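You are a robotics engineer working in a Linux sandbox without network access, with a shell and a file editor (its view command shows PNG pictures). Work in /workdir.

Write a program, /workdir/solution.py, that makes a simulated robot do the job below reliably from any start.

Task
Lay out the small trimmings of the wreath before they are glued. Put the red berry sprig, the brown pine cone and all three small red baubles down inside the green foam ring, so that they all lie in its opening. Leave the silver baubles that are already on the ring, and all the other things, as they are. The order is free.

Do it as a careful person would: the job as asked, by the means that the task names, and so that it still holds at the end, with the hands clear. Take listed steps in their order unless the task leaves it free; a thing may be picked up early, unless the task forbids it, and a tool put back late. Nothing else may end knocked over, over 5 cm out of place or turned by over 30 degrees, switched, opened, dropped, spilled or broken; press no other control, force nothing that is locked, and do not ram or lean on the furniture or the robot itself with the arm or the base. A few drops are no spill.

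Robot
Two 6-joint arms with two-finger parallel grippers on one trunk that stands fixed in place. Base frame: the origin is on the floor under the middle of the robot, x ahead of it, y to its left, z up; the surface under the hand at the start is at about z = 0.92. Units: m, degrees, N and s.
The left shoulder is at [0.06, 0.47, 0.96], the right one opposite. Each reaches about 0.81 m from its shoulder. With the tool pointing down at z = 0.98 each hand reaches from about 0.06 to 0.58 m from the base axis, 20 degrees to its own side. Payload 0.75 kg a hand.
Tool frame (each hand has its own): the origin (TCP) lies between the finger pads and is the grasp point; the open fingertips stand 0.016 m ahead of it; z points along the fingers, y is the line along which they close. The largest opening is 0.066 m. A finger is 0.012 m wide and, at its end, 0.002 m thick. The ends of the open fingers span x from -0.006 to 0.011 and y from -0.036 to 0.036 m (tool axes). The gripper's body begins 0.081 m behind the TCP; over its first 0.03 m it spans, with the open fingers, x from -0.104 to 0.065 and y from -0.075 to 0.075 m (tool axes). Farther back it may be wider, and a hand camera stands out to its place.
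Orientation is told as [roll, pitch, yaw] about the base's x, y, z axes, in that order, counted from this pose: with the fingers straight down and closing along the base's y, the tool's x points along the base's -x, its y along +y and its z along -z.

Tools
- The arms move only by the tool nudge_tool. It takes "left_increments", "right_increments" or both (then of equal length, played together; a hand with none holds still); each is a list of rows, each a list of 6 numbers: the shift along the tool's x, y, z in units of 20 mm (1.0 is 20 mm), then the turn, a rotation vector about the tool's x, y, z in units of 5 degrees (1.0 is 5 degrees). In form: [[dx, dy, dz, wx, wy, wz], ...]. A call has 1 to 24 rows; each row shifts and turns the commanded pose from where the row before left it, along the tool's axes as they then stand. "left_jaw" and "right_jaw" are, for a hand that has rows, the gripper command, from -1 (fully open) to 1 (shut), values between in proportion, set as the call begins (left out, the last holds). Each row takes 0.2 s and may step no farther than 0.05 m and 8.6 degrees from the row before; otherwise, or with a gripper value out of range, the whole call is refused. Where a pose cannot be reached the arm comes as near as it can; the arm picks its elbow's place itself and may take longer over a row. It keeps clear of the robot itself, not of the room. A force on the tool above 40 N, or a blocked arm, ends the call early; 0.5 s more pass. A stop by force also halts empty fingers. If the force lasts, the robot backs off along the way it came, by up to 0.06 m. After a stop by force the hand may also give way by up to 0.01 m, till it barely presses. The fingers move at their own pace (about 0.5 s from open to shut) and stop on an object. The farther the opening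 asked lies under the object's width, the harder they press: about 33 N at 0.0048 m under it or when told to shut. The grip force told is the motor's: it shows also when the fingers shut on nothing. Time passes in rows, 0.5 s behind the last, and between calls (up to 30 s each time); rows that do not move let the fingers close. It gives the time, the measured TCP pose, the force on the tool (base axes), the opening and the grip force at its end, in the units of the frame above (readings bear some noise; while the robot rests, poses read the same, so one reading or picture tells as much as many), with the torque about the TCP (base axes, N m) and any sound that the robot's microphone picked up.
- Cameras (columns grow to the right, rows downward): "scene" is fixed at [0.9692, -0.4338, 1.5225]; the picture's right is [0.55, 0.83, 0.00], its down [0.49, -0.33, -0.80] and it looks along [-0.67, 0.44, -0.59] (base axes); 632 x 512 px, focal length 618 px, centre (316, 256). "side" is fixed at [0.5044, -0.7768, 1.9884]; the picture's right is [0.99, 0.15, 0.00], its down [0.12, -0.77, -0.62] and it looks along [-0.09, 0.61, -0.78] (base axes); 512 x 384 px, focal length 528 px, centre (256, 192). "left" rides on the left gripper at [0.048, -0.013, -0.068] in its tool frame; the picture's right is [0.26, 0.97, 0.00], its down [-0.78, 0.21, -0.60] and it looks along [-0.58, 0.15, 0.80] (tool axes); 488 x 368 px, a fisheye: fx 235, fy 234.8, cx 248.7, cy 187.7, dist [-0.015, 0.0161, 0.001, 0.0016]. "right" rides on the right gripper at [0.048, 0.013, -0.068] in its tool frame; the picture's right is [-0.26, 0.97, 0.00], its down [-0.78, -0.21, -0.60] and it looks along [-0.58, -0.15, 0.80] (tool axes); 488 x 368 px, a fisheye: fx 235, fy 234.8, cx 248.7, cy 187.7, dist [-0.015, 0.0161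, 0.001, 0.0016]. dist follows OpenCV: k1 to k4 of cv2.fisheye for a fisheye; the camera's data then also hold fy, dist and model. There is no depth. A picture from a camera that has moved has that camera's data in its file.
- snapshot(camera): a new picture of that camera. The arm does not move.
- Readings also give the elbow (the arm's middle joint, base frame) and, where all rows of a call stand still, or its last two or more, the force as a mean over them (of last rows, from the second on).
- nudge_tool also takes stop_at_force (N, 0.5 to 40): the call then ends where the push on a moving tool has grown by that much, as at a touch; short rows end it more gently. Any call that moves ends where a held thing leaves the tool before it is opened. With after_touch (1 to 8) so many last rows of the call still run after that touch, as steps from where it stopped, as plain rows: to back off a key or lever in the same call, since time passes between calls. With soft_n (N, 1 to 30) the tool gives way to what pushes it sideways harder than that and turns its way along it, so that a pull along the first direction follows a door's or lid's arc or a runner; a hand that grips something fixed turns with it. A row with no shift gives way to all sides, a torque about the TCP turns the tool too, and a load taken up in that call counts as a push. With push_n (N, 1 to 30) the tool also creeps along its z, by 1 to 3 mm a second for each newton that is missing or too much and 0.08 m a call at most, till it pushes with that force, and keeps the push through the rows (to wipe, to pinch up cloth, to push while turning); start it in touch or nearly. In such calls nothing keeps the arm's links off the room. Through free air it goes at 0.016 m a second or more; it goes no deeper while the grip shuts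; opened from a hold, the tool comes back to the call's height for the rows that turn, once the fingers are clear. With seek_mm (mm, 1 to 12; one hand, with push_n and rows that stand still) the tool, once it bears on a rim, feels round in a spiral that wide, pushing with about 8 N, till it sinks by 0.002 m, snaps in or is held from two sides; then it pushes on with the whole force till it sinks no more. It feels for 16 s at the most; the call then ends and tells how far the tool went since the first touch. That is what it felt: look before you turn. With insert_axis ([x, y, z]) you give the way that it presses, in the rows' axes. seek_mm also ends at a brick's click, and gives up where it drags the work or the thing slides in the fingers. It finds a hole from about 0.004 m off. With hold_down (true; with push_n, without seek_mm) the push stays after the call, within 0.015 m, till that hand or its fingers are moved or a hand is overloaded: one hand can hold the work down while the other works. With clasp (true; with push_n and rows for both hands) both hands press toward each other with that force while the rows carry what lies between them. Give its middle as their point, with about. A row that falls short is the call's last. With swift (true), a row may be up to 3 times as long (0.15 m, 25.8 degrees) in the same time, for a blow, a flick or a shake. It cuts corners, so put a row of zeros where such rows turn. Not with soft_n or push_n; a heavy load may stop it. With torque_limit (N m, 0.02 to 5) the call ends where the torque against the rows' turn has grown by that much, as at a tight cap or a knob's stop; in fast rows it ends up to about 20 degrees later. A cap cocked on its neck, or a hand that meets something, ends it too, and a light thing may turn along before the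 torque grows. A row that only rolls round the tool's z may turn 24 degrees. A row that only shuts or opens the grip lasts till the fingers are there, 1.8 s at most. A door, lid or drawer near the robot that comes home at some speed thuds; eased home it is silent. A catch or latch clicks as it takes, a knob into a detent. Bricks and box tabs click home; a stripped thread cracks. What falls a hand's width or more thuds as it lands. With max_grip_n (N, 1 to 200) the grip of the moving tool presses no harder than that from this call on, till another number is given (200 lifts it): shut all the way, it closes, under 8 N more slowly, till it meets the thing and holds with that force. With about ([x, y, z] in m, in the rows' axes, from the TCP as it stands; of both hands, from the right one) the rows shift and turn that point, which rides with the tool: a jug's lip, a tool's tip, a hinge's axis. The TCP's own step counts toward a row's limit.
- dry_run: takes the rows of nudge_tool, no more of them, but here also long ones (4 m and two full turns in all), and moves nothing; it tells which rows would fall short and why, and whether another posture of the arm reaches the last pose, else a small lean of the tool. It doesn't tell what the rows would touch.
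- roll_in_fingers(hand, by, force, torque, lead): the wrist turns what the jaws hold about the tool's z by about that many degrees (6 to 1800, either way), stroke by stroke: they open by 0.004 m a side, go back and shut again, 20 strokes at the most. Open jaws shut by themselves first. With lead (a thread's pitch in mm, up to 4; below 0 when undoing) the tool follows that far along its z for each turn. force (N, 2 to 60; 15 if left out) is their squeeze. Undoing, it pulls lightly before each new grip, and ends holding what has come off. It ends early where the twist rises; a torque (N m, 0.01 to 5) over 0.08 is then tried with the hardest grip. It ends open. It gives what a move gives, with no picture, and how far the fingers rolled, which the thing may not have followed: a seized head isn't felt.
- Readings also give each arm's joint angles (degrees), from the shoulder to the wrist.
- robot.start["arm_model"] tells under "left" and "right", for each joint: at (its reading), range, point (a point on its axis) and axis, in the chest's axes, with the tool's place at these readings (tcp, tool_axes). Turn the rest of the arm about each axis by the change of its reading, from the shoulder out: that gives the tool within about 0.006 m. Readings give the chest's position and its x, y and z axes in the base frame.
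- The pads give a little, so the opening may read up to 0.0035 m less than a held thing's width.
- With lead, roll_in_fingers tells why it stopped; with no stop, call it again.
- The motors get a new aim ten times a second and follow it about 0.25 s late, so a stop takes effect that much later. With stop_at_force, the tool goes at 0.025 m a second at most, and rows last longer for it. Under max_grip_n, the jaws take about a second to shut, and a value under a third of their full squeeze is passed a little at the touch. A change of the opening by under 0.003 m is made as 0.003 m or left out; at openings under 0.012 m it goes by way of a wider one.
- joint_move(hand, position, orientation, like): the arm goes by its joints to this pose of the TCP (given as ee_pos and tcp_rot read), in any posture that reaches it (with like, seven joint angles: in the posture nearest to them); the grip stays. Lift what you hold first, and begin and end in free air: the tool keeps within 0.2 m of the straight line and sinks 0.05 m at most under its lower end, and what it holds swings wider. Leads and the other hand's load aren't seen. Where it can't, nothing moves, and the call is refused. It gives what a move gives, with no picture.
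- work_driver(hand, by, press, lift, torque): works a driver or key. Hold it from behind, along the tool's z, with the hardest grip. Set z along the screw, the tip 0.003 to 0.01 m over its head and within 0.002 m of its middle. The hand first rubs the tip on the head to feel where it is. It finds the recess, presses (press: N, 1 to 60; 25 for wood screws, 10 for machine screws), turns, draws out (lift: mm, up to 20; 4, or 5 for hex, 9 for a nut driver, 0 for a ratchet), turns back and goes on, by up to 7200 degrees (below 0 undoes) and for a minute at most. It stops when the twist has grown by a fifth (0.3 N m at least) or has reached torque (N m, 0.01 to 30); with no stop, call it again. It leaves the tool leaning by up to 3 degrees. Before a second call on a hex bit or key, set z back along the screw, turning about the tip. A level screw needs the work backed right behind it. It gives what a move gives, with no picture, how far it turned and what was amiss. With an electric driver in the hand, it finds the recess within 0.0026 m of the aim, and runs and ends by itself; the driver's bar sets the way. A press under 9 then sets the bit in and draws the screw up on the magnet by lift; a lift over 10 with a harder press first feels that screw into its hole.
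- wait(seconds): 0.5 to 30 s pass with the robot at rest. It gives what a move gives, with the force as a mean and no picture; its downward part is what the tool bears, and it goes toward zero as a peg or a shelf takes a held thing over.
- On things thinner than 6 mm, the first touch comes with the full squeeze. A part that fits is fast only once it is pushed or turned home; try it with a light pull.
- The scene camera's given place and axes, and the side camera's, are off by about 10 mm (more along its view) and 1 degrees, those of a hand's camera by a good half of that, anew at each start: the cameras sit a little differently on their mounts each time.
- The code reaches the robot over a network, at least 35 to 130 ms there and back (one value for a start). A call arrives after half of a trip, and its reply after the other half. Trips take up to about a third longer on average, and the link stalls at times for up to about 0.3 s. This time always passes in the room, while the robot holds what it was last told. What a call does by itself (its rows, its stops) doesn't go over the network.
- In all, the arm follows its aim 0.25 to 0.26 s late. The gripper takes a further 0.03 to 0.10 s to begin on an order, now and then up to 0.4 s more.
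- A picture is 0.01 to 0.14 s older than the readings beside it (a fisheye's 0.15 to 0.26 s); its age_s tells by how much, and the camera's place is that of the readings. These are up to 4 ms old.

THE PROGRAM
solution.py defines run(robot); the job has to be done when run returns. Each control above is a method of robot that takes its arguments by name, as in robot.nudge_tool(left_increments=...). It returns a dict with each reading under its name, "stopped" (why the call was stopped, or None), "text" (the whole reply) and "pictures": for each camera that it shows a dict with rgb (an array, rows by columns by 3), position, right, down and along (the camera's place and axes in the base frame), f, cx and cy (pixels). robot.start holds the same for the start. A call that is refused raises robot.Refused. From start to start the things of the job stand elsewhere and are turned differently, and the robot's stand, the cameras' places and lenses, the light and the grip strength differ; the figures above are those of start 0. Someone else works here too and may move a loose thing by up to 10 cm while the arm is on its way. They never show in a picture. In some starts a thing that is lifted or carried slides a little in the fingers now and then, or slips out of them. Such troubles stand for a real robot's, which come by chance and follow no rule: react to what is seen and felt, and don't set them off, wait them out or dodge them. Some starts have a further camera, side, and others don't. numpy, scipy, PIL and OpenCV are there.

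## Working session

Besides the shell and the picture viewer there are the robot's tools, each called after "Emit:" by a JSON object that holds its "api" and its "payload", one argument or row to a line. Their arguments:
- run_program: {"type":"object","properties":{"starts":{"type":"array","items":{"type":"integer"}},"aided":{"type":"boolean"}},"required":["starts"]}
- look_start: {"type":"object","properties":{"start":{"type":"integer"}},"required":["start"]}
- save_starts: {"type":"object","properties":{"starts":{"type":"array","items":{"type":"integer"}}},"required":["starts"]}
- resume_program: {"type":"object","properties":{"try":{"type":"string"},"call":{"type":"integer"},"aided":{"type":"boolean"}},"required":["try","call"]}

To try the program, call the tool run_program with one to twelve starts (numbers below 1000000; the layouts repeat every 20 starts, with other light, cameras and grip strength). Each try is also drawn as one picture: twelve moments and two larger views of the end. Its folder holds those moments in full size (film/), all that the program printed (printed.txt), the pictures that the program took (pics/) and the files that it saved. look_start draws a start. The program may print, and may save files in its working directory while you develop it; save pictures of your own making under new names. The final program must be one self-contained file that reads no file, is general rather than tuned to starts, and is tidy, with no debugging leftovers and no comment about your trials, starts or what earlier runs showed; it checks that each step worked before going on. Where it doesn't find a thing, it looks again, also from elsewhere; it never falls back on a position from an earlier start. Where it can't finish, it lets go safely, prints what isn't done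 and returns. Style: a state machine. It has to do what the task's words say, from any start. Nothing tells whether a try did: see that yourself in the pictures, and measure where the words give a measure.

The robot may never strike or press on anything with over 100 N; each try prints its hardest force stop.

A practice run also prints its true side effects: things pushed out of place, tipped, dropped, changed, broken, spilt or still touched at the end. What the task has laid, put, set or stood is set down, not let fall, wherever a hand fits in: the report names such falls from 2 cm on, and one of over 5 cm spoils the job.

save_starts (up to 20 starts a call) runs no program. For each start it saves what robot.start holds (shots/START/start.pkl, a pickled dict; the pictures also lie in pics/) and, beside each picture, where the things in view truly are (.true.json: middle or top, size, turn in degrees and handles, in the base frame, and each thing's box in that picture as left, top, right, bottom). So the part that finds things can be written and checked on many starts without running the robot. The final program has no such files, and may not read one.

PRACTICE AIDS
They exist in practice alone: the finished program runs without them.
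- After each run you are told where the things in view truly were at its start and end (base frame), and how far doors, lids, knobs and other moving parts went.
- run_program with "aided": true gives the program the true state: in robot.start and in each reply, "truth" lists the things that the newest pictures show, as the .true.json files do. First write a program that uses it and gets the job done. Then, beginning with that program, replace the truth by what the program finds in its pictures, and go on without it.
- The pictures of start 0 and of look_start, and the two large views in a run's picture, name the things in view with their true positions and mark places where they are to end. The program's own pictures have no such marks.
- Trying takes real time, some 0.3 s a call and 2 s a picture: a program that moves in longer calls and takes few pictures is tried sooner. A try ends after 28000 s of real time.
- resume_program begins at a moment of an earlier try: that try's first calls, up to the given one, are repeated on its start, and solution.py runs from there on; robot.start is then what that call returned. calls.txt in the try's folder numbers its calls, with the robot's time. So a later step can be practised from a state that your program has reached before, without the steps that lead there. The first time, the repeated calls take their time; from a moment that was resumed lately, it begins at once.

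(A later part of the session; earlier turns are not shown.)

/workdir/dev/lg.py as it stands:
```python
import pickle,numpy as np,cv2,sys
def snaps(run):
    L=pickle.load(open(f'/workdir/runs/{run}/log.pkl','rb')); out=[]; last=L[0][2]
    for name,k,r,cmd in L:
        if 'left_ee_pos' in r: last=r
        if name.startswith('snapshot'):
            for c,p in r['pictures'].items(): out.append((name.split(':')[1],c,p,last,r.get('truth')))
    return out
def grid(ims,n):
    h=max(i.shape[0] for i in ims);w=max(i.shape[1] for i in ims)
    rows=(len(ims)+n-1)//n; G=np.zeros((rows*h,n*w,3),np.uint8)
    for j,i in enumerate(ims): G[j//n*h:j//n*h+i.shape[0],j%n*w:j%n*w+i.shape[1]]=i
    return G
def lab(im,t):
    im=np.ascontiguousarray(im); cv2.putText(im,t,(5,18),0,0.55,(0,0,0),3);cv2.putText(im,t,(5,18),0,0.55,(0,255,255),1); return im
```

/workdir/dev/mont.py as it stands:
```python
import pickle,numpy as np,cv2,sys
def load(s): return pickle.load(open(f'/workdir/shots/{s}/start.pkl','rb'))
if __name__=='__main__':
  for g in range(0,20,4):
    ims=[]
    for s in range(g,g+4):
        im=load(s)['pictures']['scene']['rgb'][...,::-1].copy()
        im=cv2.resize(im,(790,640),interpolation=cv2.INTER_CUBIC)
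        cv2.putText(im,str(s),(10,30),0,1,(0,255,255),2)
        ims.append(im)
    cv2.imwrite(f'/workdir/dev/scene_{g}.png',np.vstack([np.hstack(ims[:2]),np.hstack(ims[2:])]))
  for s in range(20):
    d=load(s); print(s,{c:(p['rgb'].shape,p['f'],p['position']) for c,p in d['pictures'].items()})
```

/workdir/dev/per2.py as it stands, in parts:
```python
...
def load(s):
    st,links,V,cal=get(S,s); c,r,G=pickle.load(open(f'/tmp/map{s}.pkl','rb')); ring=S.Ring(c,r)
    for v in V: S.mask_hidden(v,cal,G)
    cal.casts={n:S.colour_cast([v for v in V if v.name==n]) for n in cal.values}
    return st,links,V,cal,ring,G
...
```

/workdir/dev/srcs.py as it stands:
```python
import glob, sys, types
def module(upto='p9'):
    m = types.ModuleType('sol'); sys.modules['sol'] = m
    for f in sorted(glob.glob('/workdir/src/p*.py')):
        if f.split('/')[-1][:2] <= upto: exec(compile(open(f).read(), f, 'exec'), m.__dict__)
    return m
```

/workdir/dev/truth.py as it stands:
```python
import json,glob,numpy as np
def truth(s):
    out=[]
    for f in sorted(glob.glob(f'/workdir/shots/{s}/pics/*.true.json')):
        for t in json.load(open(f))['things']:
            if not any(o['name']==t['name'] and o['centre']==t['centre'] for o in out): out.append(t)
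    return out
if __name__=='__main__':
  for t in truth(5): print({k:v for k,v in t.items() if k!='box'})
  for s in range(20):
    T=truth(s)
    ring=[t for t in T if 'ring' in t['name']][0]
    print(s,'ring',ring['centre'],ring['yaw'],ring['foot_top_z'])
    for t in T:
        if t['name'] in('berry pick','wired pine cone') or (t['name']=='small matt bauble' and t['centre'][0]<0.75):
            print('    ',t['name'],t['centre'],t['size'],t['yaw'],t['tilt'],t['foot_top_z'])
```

```bash
cd /workdir && cat runs/008_start3/debug.txt | cut -c1-120; grep -E "OFF|shut|lift" runs/008_start8/debug.txt | cut -c1-120; cd dev; python3 - <<'E'
import pickle,numpy as np
L=pickle.load(open('/workdir/runs/008_start8/log.pkl','rb'));last=None;t=0
for n,k,r,_ in L:
    t=r.get('time_s',t)
    b=[x['centre'] for x in r.get('truth',[]) if x['name']=='small matt bauble' and x['centre'][1]>0 and x['centre'][0]<.6]
    if b and b!=last: print(t,n,b); last=b
    if 'sound' in r.get('text','').lower() or 'thud' in r.get('text',''): print(t,n,[ (a,v) for a,v in r.items() if 'sound' in a or 'hear' in a])
from lg import *
for run,f in (('008_start3','a.png'),('008_start8','b.png')):
    S=snaps(run)
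    ims=[lab(s[2]['rgb'][70:330,110:380].copy(),'%s w%.1f'%(s[0],s[3]['left_grip_width']*1000)) for s in S if s[1]=='left' and s[0][:4] in('shut','lift')]
    cv2.imwrite(f,grid(ims,4)[...,::-1])
E
```

```text
    [('r', [0.602, -0.341], 0), ('r', [0.348, 0.153], 0), ('r', [0.317, -0.266], 0), ('p', [0.378, -0.308], -4), ('b', [
OFF 0 0 0 grip [0. 0.] 1 True [0.3818 0.2382 0.93  ] 152.0
      try    err  -0.7  -0.6  -1.6 lag  -2   2  10 lead  1.8 F 16 z   1 w 54.1 0N 
      try    err  -1.9   0.7   0.9 lag  -0   1  -5 lead -0.5 F  8 z   7 w 54.1 0N 
      try    err   1.5  -0.1   0.7 lag  -2   1  -5 lead -0.2 F  6 z   5 w 54.1 0N 
      shut   err   0.6   0.8  -2.8 lag  -1   0  -2 lead  0.0 F  3 z   3 w 24.7 10N 
      shut2  err   0.6   0.8  -2.8 lag  -1   0  -2 lead  0.0 F  3 z   2 w 24.7 10N 
      lift   err  -1.5   1.2  -4.3 lag   0  -0  14 lead  1.9 F  8 z  -8 w 24.7 10N 
      try    err   2.3  -1.3   4.1 lag  -2   1  -4 lead -0.0 F  7 z   7 w 24.7 10N 
      try    err   0.6  -0.7  -0.1 lag  -3   2  -4 lead -0.1 F  9 z   9 w 24.7 10N 
      open   err  -0.0  -2.1   0.2 lag  -2   3  -5 lead -0.1 F  3 z  -2 w 49.6 0N 
OFF -0.04 0 0 grip [0. 0.] 1 True [0.3841 0.2362 0.93  ] 151.0
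      try    err   1.3   0.7   2.0 lag  -1   0  -4 lead -0.3 F  8 z   7 w 55.4 0N 
      try    err   0.4   0.7   0.4 lag  -1  -0  -4 lead -0.3 F  7 z   6 w 55.4 0N 
      try    err   0.9  -0.3  -1.2 lag  -2  -0  -3 lead -0.1 F  7 z   7 w 55.4 0N 
      shut   err   1.6   2.0  -2.9 lag  -3  -3  -1 lead -0.1 F 10 z   8 w 25.2 9N 
      shut2  err   1.6   2.0  -2.9 lag  -3  -3  -1 lead -0.1 F  9 z   7 w 25.2 10N 
      lift   err  -3.9  -0.1  -6.3 lag   1  -2  19 lead  1.9 F  8 z  -8 w 25.2 10N 
      try    err   1.2  -2.5   5.0 lag  -0   1  -2 lead -0.0 F  8 z   5 w 24.7 10N 
      try    err   0.5   0.8   2.0 lag  -1  -0  -4 lead -0.3 F  6 z   6 w 24.7 10N 
      try    err   1.0   0.1   0.1 lag  -2  -0  -4 lead -0.2 F 15 z  12 w 24.7 9N 
      open   err   0.9  -0.5   0.2 lag  -2   0  -4 lead -0.3 F  8 z   3 w 49.6 0N 
OFF -0.03 0 0 grip [0. 0.] 1 True [0.3892 0.2474 0.93  ] 141.0
      try    err   0.1  -0.8   0.5 lag   0   3  -4 lead -0.1 F  7 z   6 w 54.2 0N 
      try    err   1.1   1.7   1.0 lag  -1   1  -5 lead -0.1 F  7 z   6 w 54.2 0N 
      try    err   0.7   2.2  -0.6 lag  -2  -1  -4 lead -0.1 F  7 z   6 w 54.2 0N 
      try    err  -0.9   0.3  -1.4 lag  -1  -1  -2 lead -0.1 F  6 z   2 w 54.2 0N 
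      shut   err  -0.1  -0.1  -2.3 lag  -2  -1  -2 lead  0.0 F 10 z   8 w 37.9 9N 
      shut2  err  -0.1  -0.1  -2.4 lag  -2  -1  -1 lead  0.0 F  8 z   6 w 37.9 10N 
      lift   err  -2.9   2.0  -6.4 lag   1  -2  18 lead  1.7 F  9 z  -9 w 37.9 10N 
      try    err   2.0  -1.7   7.4 lag  -1  -1  -4 lead -0.1 F  8 z   7 w 37.9 10N 
      try    err   1.1  -0.9   0.6 lag  -2   0  -4 lead -0.1 F  6 z   6 w 37.9 10N 
      open   err   0.8  -0.6   0.5 lag  -2   0  -4 lead -0.2 F  2 z   2 w 50.0 0N 
OFF -0.015 0 0 grip [0. 0.] 1 True [0.3903 0.2459 0.93  ] 141.0
      try    err   1.6  -0.1   2.3 lag  -1   1  -3 lead -0.1 F  5 z   5 w 53.9 0N 
      try    err   0.4   0.1   1.3 lag  -1   1  -5 lead -0.2 F  6 z   6 w 53.9 0N 
      try    err  -0.1   0.2   0.7 lag  -1   1  -5 lead -0.4 F  7 z   6 w 53.9 0N 
      shut   err  -0.9   0.8  -2.2 lag  -1   0  -2 lead -0.1 F  4 z   3 w 25.5 10N 
      shut2  err  -0.9   0.8  -2.3 lag  -1   0  -2 lead -0.1 F  4 z   4 w 25.5 10N 
      lift   err  -2.7   1.5  -4.9 lag   2  -1  16 lead  1.8 F  8 z  -8 w 25.5 10N 
      try    err   2.8  -1.7   7.7 lag  -1   1  -5 lead -0.3 F  7 z   6 w 25.5 9N 
      try    err   0.8  -0.2  -0.3 lag  -2   1  -5 lead -0.3 F 10 z   9 w 25.5 10N 
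      open   err   0.6  -0.1  -0.1 lag  -2   1  -5 lead -0.3 F  3 z  -1 w 50.5 0N 
OFF -0.04 0.004 0.004 grip [0. 0.] 1 True [0.3918 0.2449 0.93  ] 141.0
      try    err  -1.3  -0.2  -1.0 lag  -0   0  -3 lead -0.3 F  7 z   6 w 54.1 0N 
      try    err   0.1  -1.8   0.0 lag  -0   2  -3 lead -0.2 F  7 z   7 w 54.1 0N 
      try    err   0.5  -0.7   1.6 lag  -1   3  -4 lead  0.0 F  7 z   6 w 54.1 0N 
      shut   err  -0.1  -0.4  -1.0 lag  -0   2  -2 lead  0.0 F  5 z   5 w 25.3 9N 
      shut2  err  -0.1  -0.4  -1.0 lag  -0   2  -2 lead  0.0 F  4 z   4 w 25.2 10N 
      lift   err  -1.4   1.2  -6.5 lag   1   1  17 lead  2.4 F  9 z  -9 w 25.3 10N 
      try    err   1.9  -0.7   5.4 lag  -1   2   3 lead  0.9 F 13 z   5 w 25.2 10N 
      try    err   0.5   0.3   0.2 lag  -2   2  -5 lead -0.1 F 11 z   9 w 25.2 10N 
      open   err   0.7   0.3   0.0 lag  -2   2  -5 lead -0.2 F  7 z   2 w 50.2 0N 
OFF 0 0.003 -0.003 grip [0. 0.] 1 True [0.3938 0.2511 0.93  ] 132.0
      try    err   0.0   0.8  -0.1 lag  -2   1  -4 lead  0.1 F  4 z   4 w 54.1 0N 
      try    err  -0.2   0.3  -2.1 lag  -2   0  -3 lead -0.1 F  7 z   6 w 54.1 0N 
      try    err   0.3   0.1   1.1 lag  -2   0  -4 lead -0.2 F  7 z   6 w 54.1 0N 
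      shut   err   0.1   0.2  -1.1 lag  -2   0  -2 lead -0.0 F  6 z   6 w 24.3 10N 
      shut2  err   0.0   0.3  -1.4 lag  -2  -0  -2 lead -0.0 F  4 z   4 w 24.3 10N 
      lift   err  -2.5   1.5  -4.3 lag   0  -1  15 lead  1.7 F  9 z  -9 w 24.3 10N 
      try    err   1.5  -1.0   6.3 lag  -1  -0  -4 lead -0.4 F  7 z   7 w 24.3 10N 
      try    err   0.6  -0.2  -0.6 lag  -2   0  -4 lead -0.4 F  8 z   8 w 24.3 10N 
      open   err   0.6  -0.3  -0.5 lag  -2   0  -4 lead -0.4 F  3 z  -1 w 50.3 0N 
OFF -0.048 0 0 grip [0. 0.] 1 True [0.399  0.2515 0.93  ] 127.0
      try    err   1.0   1.4  -2.8 lag  -3  -1  -3 lead  0.1 F  6 z   6 w 53.6 0N 
      try    err  -0.2  -0.8  -1.9 lag  -3   0  -3 lead  0.2 F  4 z   3 w 53.6 0N 
      try    err  -0.7  -0.3  -1.6 lag  -3   1  -3 lead  0.1 F  7 z   6 w 53.6 0N 
      shut   err  -0.2   1.3  -3.5 lag  -3  -1  -2 lead  0.1 F  8 z   7 w 25.7 10N 
      shut2  err  -0.2   1.3  -3.5 lag  -3  -1  -2 lead  0.1 F  8 z   7 w 25.7 10N 
      lift   err  -2.8   0.6  -4.7 lag  -1  -1  16 lead  2.1 F  8 z  -7 w 25.7 10N 
      try    err  -1.1  -1.1   3.0 lag   0   0  -4 lead -0.6 F  6 z   5 w 25.7 10N 
      try    err   0.4  -0.8  -0.0 lag  -0   1  -4 lead -0.4 F  4 z   4 w 25.7 10N 
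      open   err   0.4  -1.2  -0.2 lag  -0   1  -4 lead -0.4 F  9 z   4 w 49.6 0N 
OFF 0.02 -0.001 0 grip [0. 0.] 1 True [0.4168 0.2636 0.93  ] 111.0
      try    err  -1.3  -0.7  -2.5 lag  -0   1  -1 lead  0.1 F  8 z   2 w 54.1 0N 
      try    err   2.6  -1.0   1.7 lag  -3   2  -4 lead  0.2 F  7 z   7 w 54.1 0N 
      try    err   0.1   1.2  -2.1 lag  -3   1  -4 lead -0.1 F  6 z   6 w 54.1 0N 
      try    err  -1.0   1.3  -2.4 lag  -2  -1   0 lead  0.3 F  7 z  -2 w 54.1 0N 
      try    err  -2.1   0.8  -2.5 lag   0  -2   4 lead  0.6 F 10 z  -5 w 54.1 0N 
      shut   err  -1.3   0.0  -2.0 lag  -0  -1   4 lead  0.6 F  2 z   1 w 2.9 15N 
      shut2  err  -1.3   0.0  -2.0 lag  -0  -1   4 lead  0.6 F  2 z  -0 w 2.9 14N 
      lift   err  -1.2   0.4  -2.7 lag   0  -1  14 lead  1.9 F  9 z  -9 w 2.9 15N 
      try    err   2.4  -1.1   5.1 lag  -2   0  -5 lead -0.3 F  7 z   7 w 2.9 14N 
      try    err  -0.2   0.1   0.3 lag  -2   0  -5 lead -0.2 F  7 z   6 w 2.9 14N 
      open   err  -0.3   0.0   0.2 lag  -2   0  -5 lead -0.2 F  2 z  -1 w 50.2 0N 
OFF 0 0 0 grip [0. 0.] 1 True [0.3906 0.2269 0.93  ] 90.0
      shut   err  -0.4   0.2  -3.9 lag  -1   1  -1 lead  0.2 F  4 z   4 w 23.8 10N 
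      shut2  err  -0.4   0.2  -4.1 lag  -1   1  -1 lead  0.2 F  2 z   2 w 23.8 10N 
      lift   err  -0.1   2.2  -5.0 lag  -1  -1  15 lead  2.2 F  8 z  -8 w 23.8 10N 
OFF -0.04 0 0 grip [26.  0.] 1 True [0.3874 0.2278 0.93  ] 91.0
      shut   err  -0.9  -0.8  -2.0 lag  -1  -1  -1 lead -0.1 F  7 z   6 w 30.1 10N 
      shut2  err  -0.9  -0.8  -2.0 lag  -1  -1  -1 lead -0.1 F  6 z   5 w 30.1 10N 
      lift   err  -1.9  -0.5  -5.3 lag  -0  -1  18 lead  2.0 F 10 z -10 w 30.1 10N 
OFF -0.03 0 0 grip [19.  0.] 1 True [0.389  0.2268 0.93  ] 91.0
      shut   err   0.3  -0.2  -0.6 lag  -2  -2  -2 lead  0.0 F  8 z   8 w 37.1 10N 
      shut2  err   0.3  -0.2  -0.6 lag  -2  -2  -2 lead -0.0 F  8 z   8 w 37.1 10N 
      lift   err  -2.5  -0.7  -4.6 lag  -0  -0  16 lead  2.1 F  9 z  -9 w 37.1 10N 
OFF -0.015 0 0 grip [11.  0.] 1 True [0.3856 0.2264 0.93  ] 93.0
      shut   err  -0.1  -0.8   0.2 lag  -2  -1  -2 lead  0.1 F  6 z   5 w 25.6 10N 
      shut2  err   0.0  -0.8   0.1 lag  -2  -1  -2 lead  0.1 F  6 z   4 w 25.6 10N 
      lift   err  -1.8   1.2  -6.5 lag  -1  -2  16 lead  2.0 F  9 z  -9 w 25.6 10N 
OFF -0.04 0.004 0.004 grip [26.  0.] 1 True [0.3831 0.2242 0.93  ] 95.0
      shut   err  -0.4  -1.1  -0.6 lag  -1  -0  -2 lead -0.1 F  6 z   5 w 24.6 9N 
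      shut2  err   0.2  -2.8   0.4 lag  -2   1  -3 lead -0.1 F  5 z   5 w 21.6 7N 
      lift   err  -2.4   2.9  -5.2 lag   0  -1  16 lead  1.8 F 10 z  -9 w 21.1 10N 
OFF 0 0.003 -0.003 grip [0. 0.] 1 True [0.3877 0.2208 0.93  ] 84.0
      shut   err   0.9   0.1  -2.5 lag  -2  -1  -0 lead  0.1 F  4 z   4 w 23.8 9N 
      shut2  err   0.8   0.2  -2.7 lag  -1  -1  -0 lead  0.1 F  3 z   3 w 23.8 10N 
      lift   err  -1.3   0.1  -4.6 lag  -1  -1  16 lead  2.3 F  8 z  -7 w 23.8 9N 
OFF -0.048 0 0 grip [44. 15.] 1 True [0.3906 0.2207 0.93  ] 80.0
      shut   err  -0.7  -1.0  -1.4 lag  -2  -0  -1 lead  0.1 F  5 z   5 w 26.2 10N 
      shut2  err  -0.7  -1.0  -1.4 lag  -2  -0  -1 lead  0.0 F  6 z   5 w 26.2 10N 
      lift   err  -0.8  -0.4  -4.8 lag  -2   0  16 lead  2.2 F  9 z  -8 w 26.2 10N 
OFF 0.02 -0.001 0 grip [0. 0.] 1 True [0.3892 0.2215 0.93  ] 80.0
      shut   err   0.3  -0.2  -2.6 lag  -1   0  -1 lead  0.2 F  3 z   3 w 3.1 10N 
      shut2  err   0.3  -0.1  -2.7 lag  -1   0  -0 lead  0.2 F  4 z   3 w 3.1 10N 
      lift   err  -1.6   0.6  -5.0 lag   0  -0  15 lead  2.1 F  8 z  -8 w 3.1 10N 
0.0 start [[0.35, 0.16, 0.941]]
222.9 nudge_tool:lift -0.04 [[0.272, 0.439, 0.028]]
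222.9 nudge_tool:lift -0.04 [('heard', 'thud')]
225.3 nudge_tool:lift -0.04 [[0.446, 0.512, 0.015]]
```

View /workdir/dev/a.png

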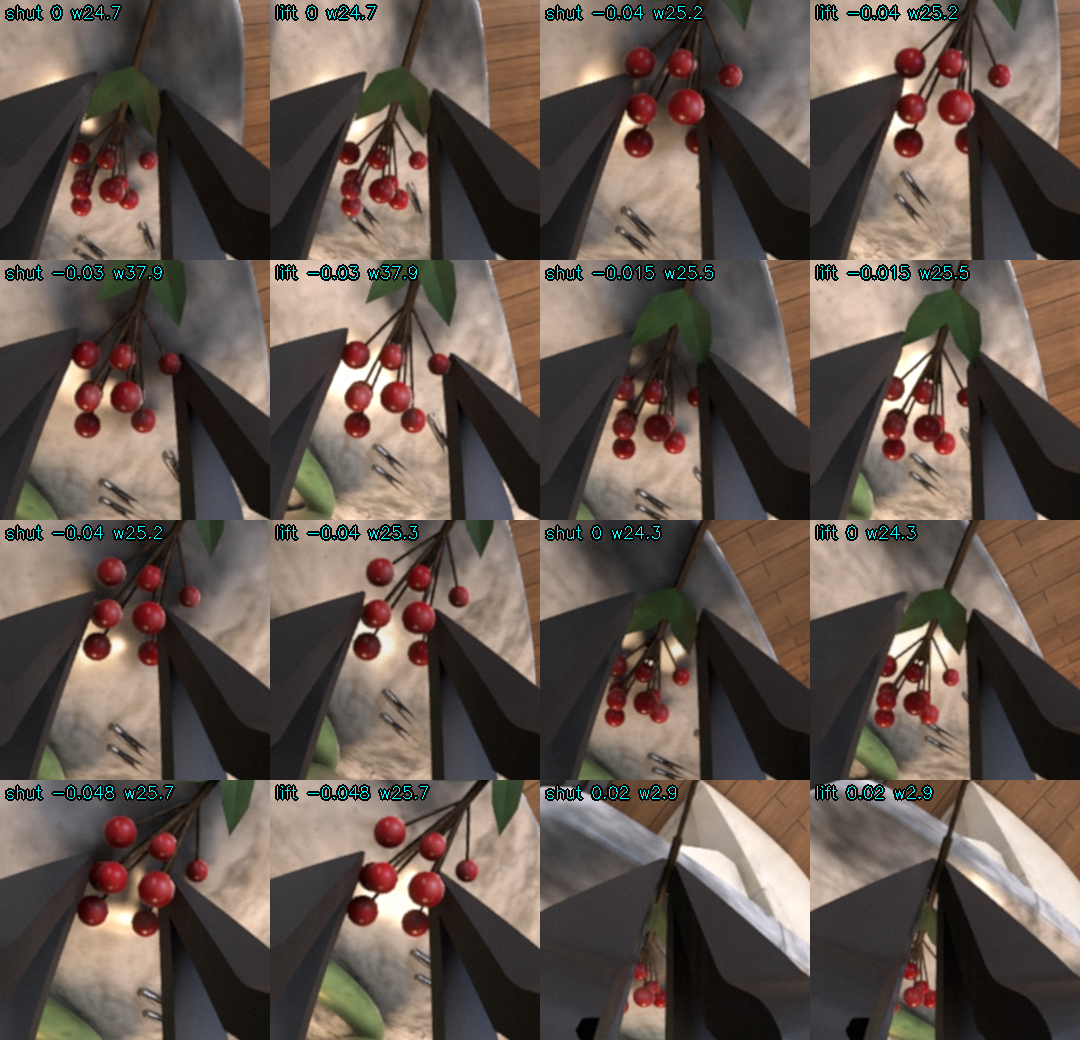

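View /workdir/dev/b.png

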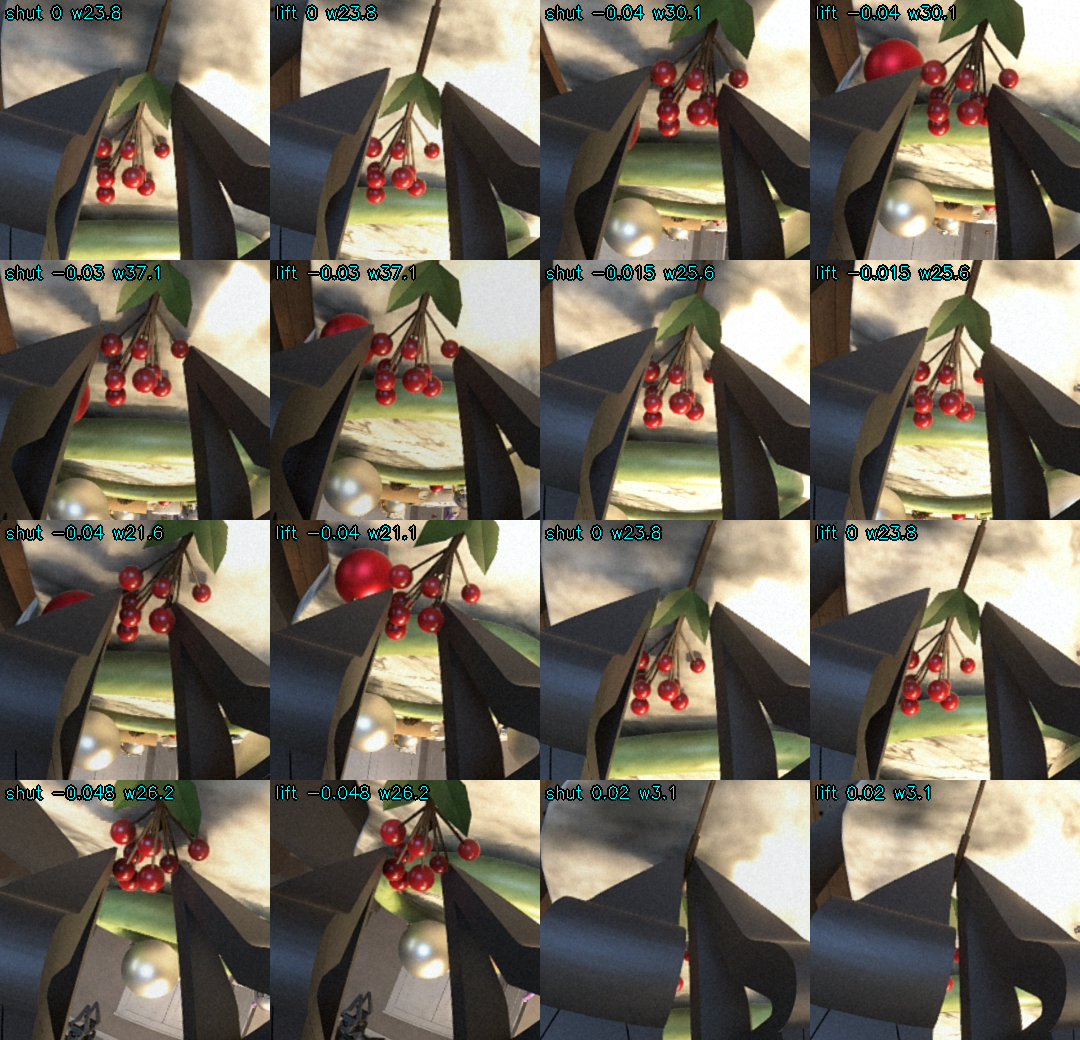

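```bash
cd /workdir/dev; python3 - <<'E'
import pickle,numpy as np
L=pickle.load(open('/workdir/runs/008_start8/log.pkl','rb'));t=0
for n,k,r,_ in L:
    t=r.get('time_s',t)
    b=[x['centre'] for x in r.get('truth',[]) if x['name']=='small matt bauble' and x['centre'][1]>0 and x['centre'][0]<.6]
    if 208<t<226: print(t,n,{a:v for a,v in k.items() if 'incr' not in a},r.get('left_ee_pos'),r.get('left_grip_width'),b,r.get('heard'))
from truth import truth
import collections
seen={}
for run in ('007_start3',):
  for n,k,r,_ in pickle.load(open(f'/workdir/runs/{run}/log.pkl','rb'))[:30]:
    for x in r.get('truth',[]): seen.setdefault((x['name'],round(x['centre'][0],2),round(x['centre'][1],2)),x)
for k in sorted(seen):
    if 'small' not in k[0] or k[1]<.7: print(k,seen[k]['centre'][2],seen[k]['size'])
E
```

```text
208.6 nudge_tool:hover {} [0.3812, 0.1867, 0.9477] 0.054 [[0.35, 0.16, 0.941]] None
212.4 nudge_tool:hover {'max_grip_n': 12, 'left_jaw': 1.0} [0.3806, 0.1862, 0.9469] 0.0246 [[0.35, 0.16, 0.941]] None
214.6 nudge_tool:hover {'left_jaw': 1.0} [0.3812, 0.1845, 0.9479] 0.0216 [[0.35, 0.16, 0.941]] None
214.6 snapshot:shut -0.04 {'camera': 'left'} None None [[0.35, 0.16, 0.941]] None
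216.5 nudge_tool:shut -0.04 {} [0.3788, 0.1873, 0.9827] 0.0211 [[0.35, 0.16, 0.941]] None
216.5 snapshot:lift -0.04 {'camera': 'left'} None None [[0.35, 0.16, 0.941]] None
216.5 snapshot:lift -0.04 {'camera': 'scene'} None None [[0.35, 0.16, 0.941]] None
218.6 nudge_tool:lift -0.04 {} [0.3821, 0.1837, 0.9641] 0.021 [[0.35, 0.16, 0.941]] None
220.3 nudge_tool:lift -0.04 {} [0.3821, 0.1841, 0.9486] 0.021 [[0.35, 0.16, 0.941]] None
222.9 nudge_tool:lift -0.04 {'left_jaw': -0.5151515151515151} [0.3821, 0.1841, 0.9486] 0.05 [[0.272, 0.439, 0.028]] thud
225.3 nudge_tool:lift -0.04 {} [0.3811, 0.1852, 1.0225] 0.05 [[0.446, 0.512, 0.015]] NoneTraceback (most recent call last):
  File "<stdin>", line 14, in <module>
KeyError: 'size'
```

```bash
cd /workdir/dev; python3 - <<'E'
import pickle,numpy as np
seen={}
for run in ('007_start3',):
  for n,k,r,_ in pickle.load(open(f'/workdir/runs/{run}/log.pkl','rb'))[:30]:
    for x in r.get('truth',[]):
        if 'size' in x: seen.setdefault((x['name'],round(x['centre'][0],2),round(x['centre'][1],2)),x)
for k in sorted(seen):
    if 'small' not in k[0] or k[1]<.7: print(k,seen[k]['centre'][2],seen[k]['size'])
E
(python3 plan.py 0 1 2 3 4 5 6 7 8 9 > /tmp/p1.txt & python3 plan.py 10 11 12 13 14 15 16 17 18 19 > /tmp/p2.txt; wait; cat /tmp/p1.txt /tmp/p2.txt)
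```

```text
('berry pick', 0.39, 0.24) 0.932 [0.13, 0.039, 0.024]
('divided bauble box', 0.45, -0.61) 0.945 [0.33, 0.222, 0.05]
('foam wreath ring', 0.45, -0.04) 0.936 [0.354, 0.354, 0.045]
('hooked medium shiny bauble', 0.59, -0.17) 0.958 [0.08, 0.08, 0.117]
('hot glue stick', 0.53, 0.22) 0.923 [0.007, 0.007, 0.1]
('hot glue stick', 0.54, 0.18) 0.923 [0.007, 0.007, 0.1]
('hot glue stick', 0.57, 0.17) 0.923 [0.007, 0.007, 0.1]
('large glitter bauble', 0.39, -0.72) 0.978 [0.096, 0.096, 0.109]
('large matt bauble', 0.36, -0.12) 0.982 [0.096, 0.096, 0.109]
('large matt bauble', 0.39, -0.5) 0.978 [0.096, 0.096, 0.109]
('large matt bauble', 0.55, 0.08) 0.995 [0.096, 0.096, 0.109]
('large shiny bauble', 0.39, -0.61) 0.978 [0.096, 0.096, 0.109]
('medium matt bauble', 0.5, -0.5) 0.97 [0.08, 0.08, 0.092]
('medium shiny gold bauble', 0.5, -0.61) 0.97 [0.08, 0.08, 0.092]
('small bowl', 0.65, -0.45) 0.943 [0.14, 0.136, 0.046]
('small matt bauble', 0.32, -0.26) 0.941 [0.035, 0.035, 0.043]
('small matt bauble', 0.35, 0.16) 0.941 [0.035, 0.035, 0.043]
('small matt bauble', 0.61, -0.33) 0.941 [0.035, 0.035, 0.043]
('small matt bauble', 0.67, -0.45) 0.948 [0.035, 0.035, 0.043]
('small shiny bauble', 0.63, -0.47) 0.948 [0.035, 0.035, 0.043]
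('small shiny bauble', 0.64, -0.43) 0.948 [0.035, 0.035, 0.043]
('tube lid', 0.78, 0.2) 0.939 [0.037, 0.037, 0.008]
('wire ornament hook', 0.72, -0.37) 0.921 [0.042, 0.014, 0.002]
('wired pine cone', 0.39, -0.3) 0.942 [0.09, 0.041, 0.041]
0 5s Rr t44/0 c0.35 g47,22 | Rr t26/-15 c0.44 g21,16 | Rp t38/-15 c0.65 g57,16 | Lb t26/0 c0.25 g44,17 | Lr t19/0 c0.07 g32,19
1 7s Rp t11/15 c0.08 g27,23 | Lb t19/0 c0.05 g25,29 | Rr t26/0 c0.10 g33,19 | Lr t11/30 c0.16 g34,19 | Rr t26/0 c0.10 g59,16
2 6s Rr t38/0 c0.19 g31,25 | Rr t32/0 c0.16 g35,27 | Rp t19/15 c0.29 g60,16 | Lr t11/-15 c0.13 g24,19 | Lb t26/0 c0.51 g54,14
3 7s Rr t26/0 c0.11 g32,23 | Lb t19/0 c0.04 g36,20 | Rp t19/-15 c0.12 g27,26 | Rr t11/-15 c0.08 g48,20 | Lr t11/30 c0.17 g34,17
4 6s Rr t26/0 c0.10 g59,23 | Lb t19/0 c0.04 g46,20 | Lr t11/30 c0.18 g79,17 | Rp t26/0 c0.11 g30,28 | Rr t11/15 c0.09 g30,20
5 12s Rr* t11/180 c0.02 g34,29 | Rp* t11/180 c0.05 g32,52 | Lr t0/0 c0.01 g28,29 | Lp t38/0 c0.33 g28,24 | Lr t19/0 c0.08 g29,21 | Lb t19/180 c0.05 g66,25 | Lr t26/-15 c0.19 g30,18
6 7s Lr t44/0 c0.48 g21,21 | Lb t19/0 c0.09 g30,23 | Rp t44/0 c0.48 g24,20 | Lr t11/15 c0.04 g27,26 | Rr t19/15 c0.39 g49,14
7 7s Rp t44/0 c0.75 g23,10 | Rr t32/0 c0.96 g60,5 | Rr* t11/0 c0.01 g31,31 | Lr t44/-15 c0.71 g14,23 | Lb t26/0 c0.09 g35,19 | Lr t11/15 c0.02 g27,22
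8 7s Lb t19/0 c0.08 g36,23 | Lr t19/0 c0.05 g32,21 | Rr t11/0 c0.12 g31,18 | Rp t19/0 c0.05 g36,20 | Rr t19/0 c0.21 g34,19
9 7s Rr t26/0 c0.10 g28,23 | Rr t11/15 c0.10 g28,22 | Rp t26/0 c0.08 g38,24 | Lb t19/0 c0.10 g21,20 | Lr t11/30 c0.16 g75,19
10 5s Rr t44/0 c0.35 g53,22 | Rp t38/-15 c0.63 g44,16 | Lb t26/180 c0.30 g35,18 | Lr t19/0 c0.07 g32,19 | Rr t26/-15 c0.39 g31,16
11 7s Lb t11/180 c0.08 g33,26 | Rr t19/0 c0.04 g48,28 | Rp t26/0 c0.17 g31,21 | Rr t19/-15 c0.18 g29,19 | Lr t19/0 c0.06 g32,19
12 5s Rr t44/0 c0.35 g57,22 | Rp t26/0 c0.51 g30,9 | Rr t44/0 c0.64 g38,13 | Lb t11/180 c0.10 g65,21 | Lr t26/-15 c0.18 g32,20
13 14s Rr t44/0 c0.69 g33,9 | Lr t32/0 c0.23 g21,26 | Rp* t0/0 c0.01 g55,28 | Lp t26/-15 c0.33 g33,22 | Lr t11/0 c0.07 g27,23 | Lb t0/0 c0.07 g71,23
14 5s Rr t44/0 c0.45 g25,16 | Rp t44/0 c0.50 g45,17 | Lb t32/0 c0.18 g36,19 | Lr t26/15 c0.40 g33,11 | Rr t26/30 c0.68 g44,13
15 7s Lb t11/180 c0.07 g37,26 | Rr t19/0 c0.04 g31,28 | Rp t26/0 c0.19 g34,21 | Rr t11/0 c0.12 g34,18 | Lr t19/0 c0.06 g32,19
16 6s Rr t19/0 c0.04 g34,27 | Lr t0/0 c0.03 g32,27 | Lb t26/0 c0.20 g31,19 | Rp t26/0 c0.23 g20,18 | Rr t11/-15 c0.16 g31,16
17 4s Rr t44/0 c0.46 g25,16 | Rp t44/0 c0.53 g23,17 | Lb t32/0 c0.18 g36,19 | Lr t26/15 c0.40 g33,11 | Rr t26/30 c0.68 g44,13
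18 7s Rp t44/0 c0.88 g17,10 | Rr t32/15 c0.93 g31,6 | Rr* t11/0 c0.01 g31,31 | Lr t44/-15 c0.71 g14,23 | Lr t19/0 c0.05 g29,24 | Lb t11/180 c0.11 g80,23
19 7s Lb t11/180 c0.08 g23,26 | Lr t19/0 c0.05 g32,21 | Rr t11/15 c0.09 g56,22 | Rr t19/0 c0.04 g27,22 | Rp t19/-15 c0.24 g46,16
```

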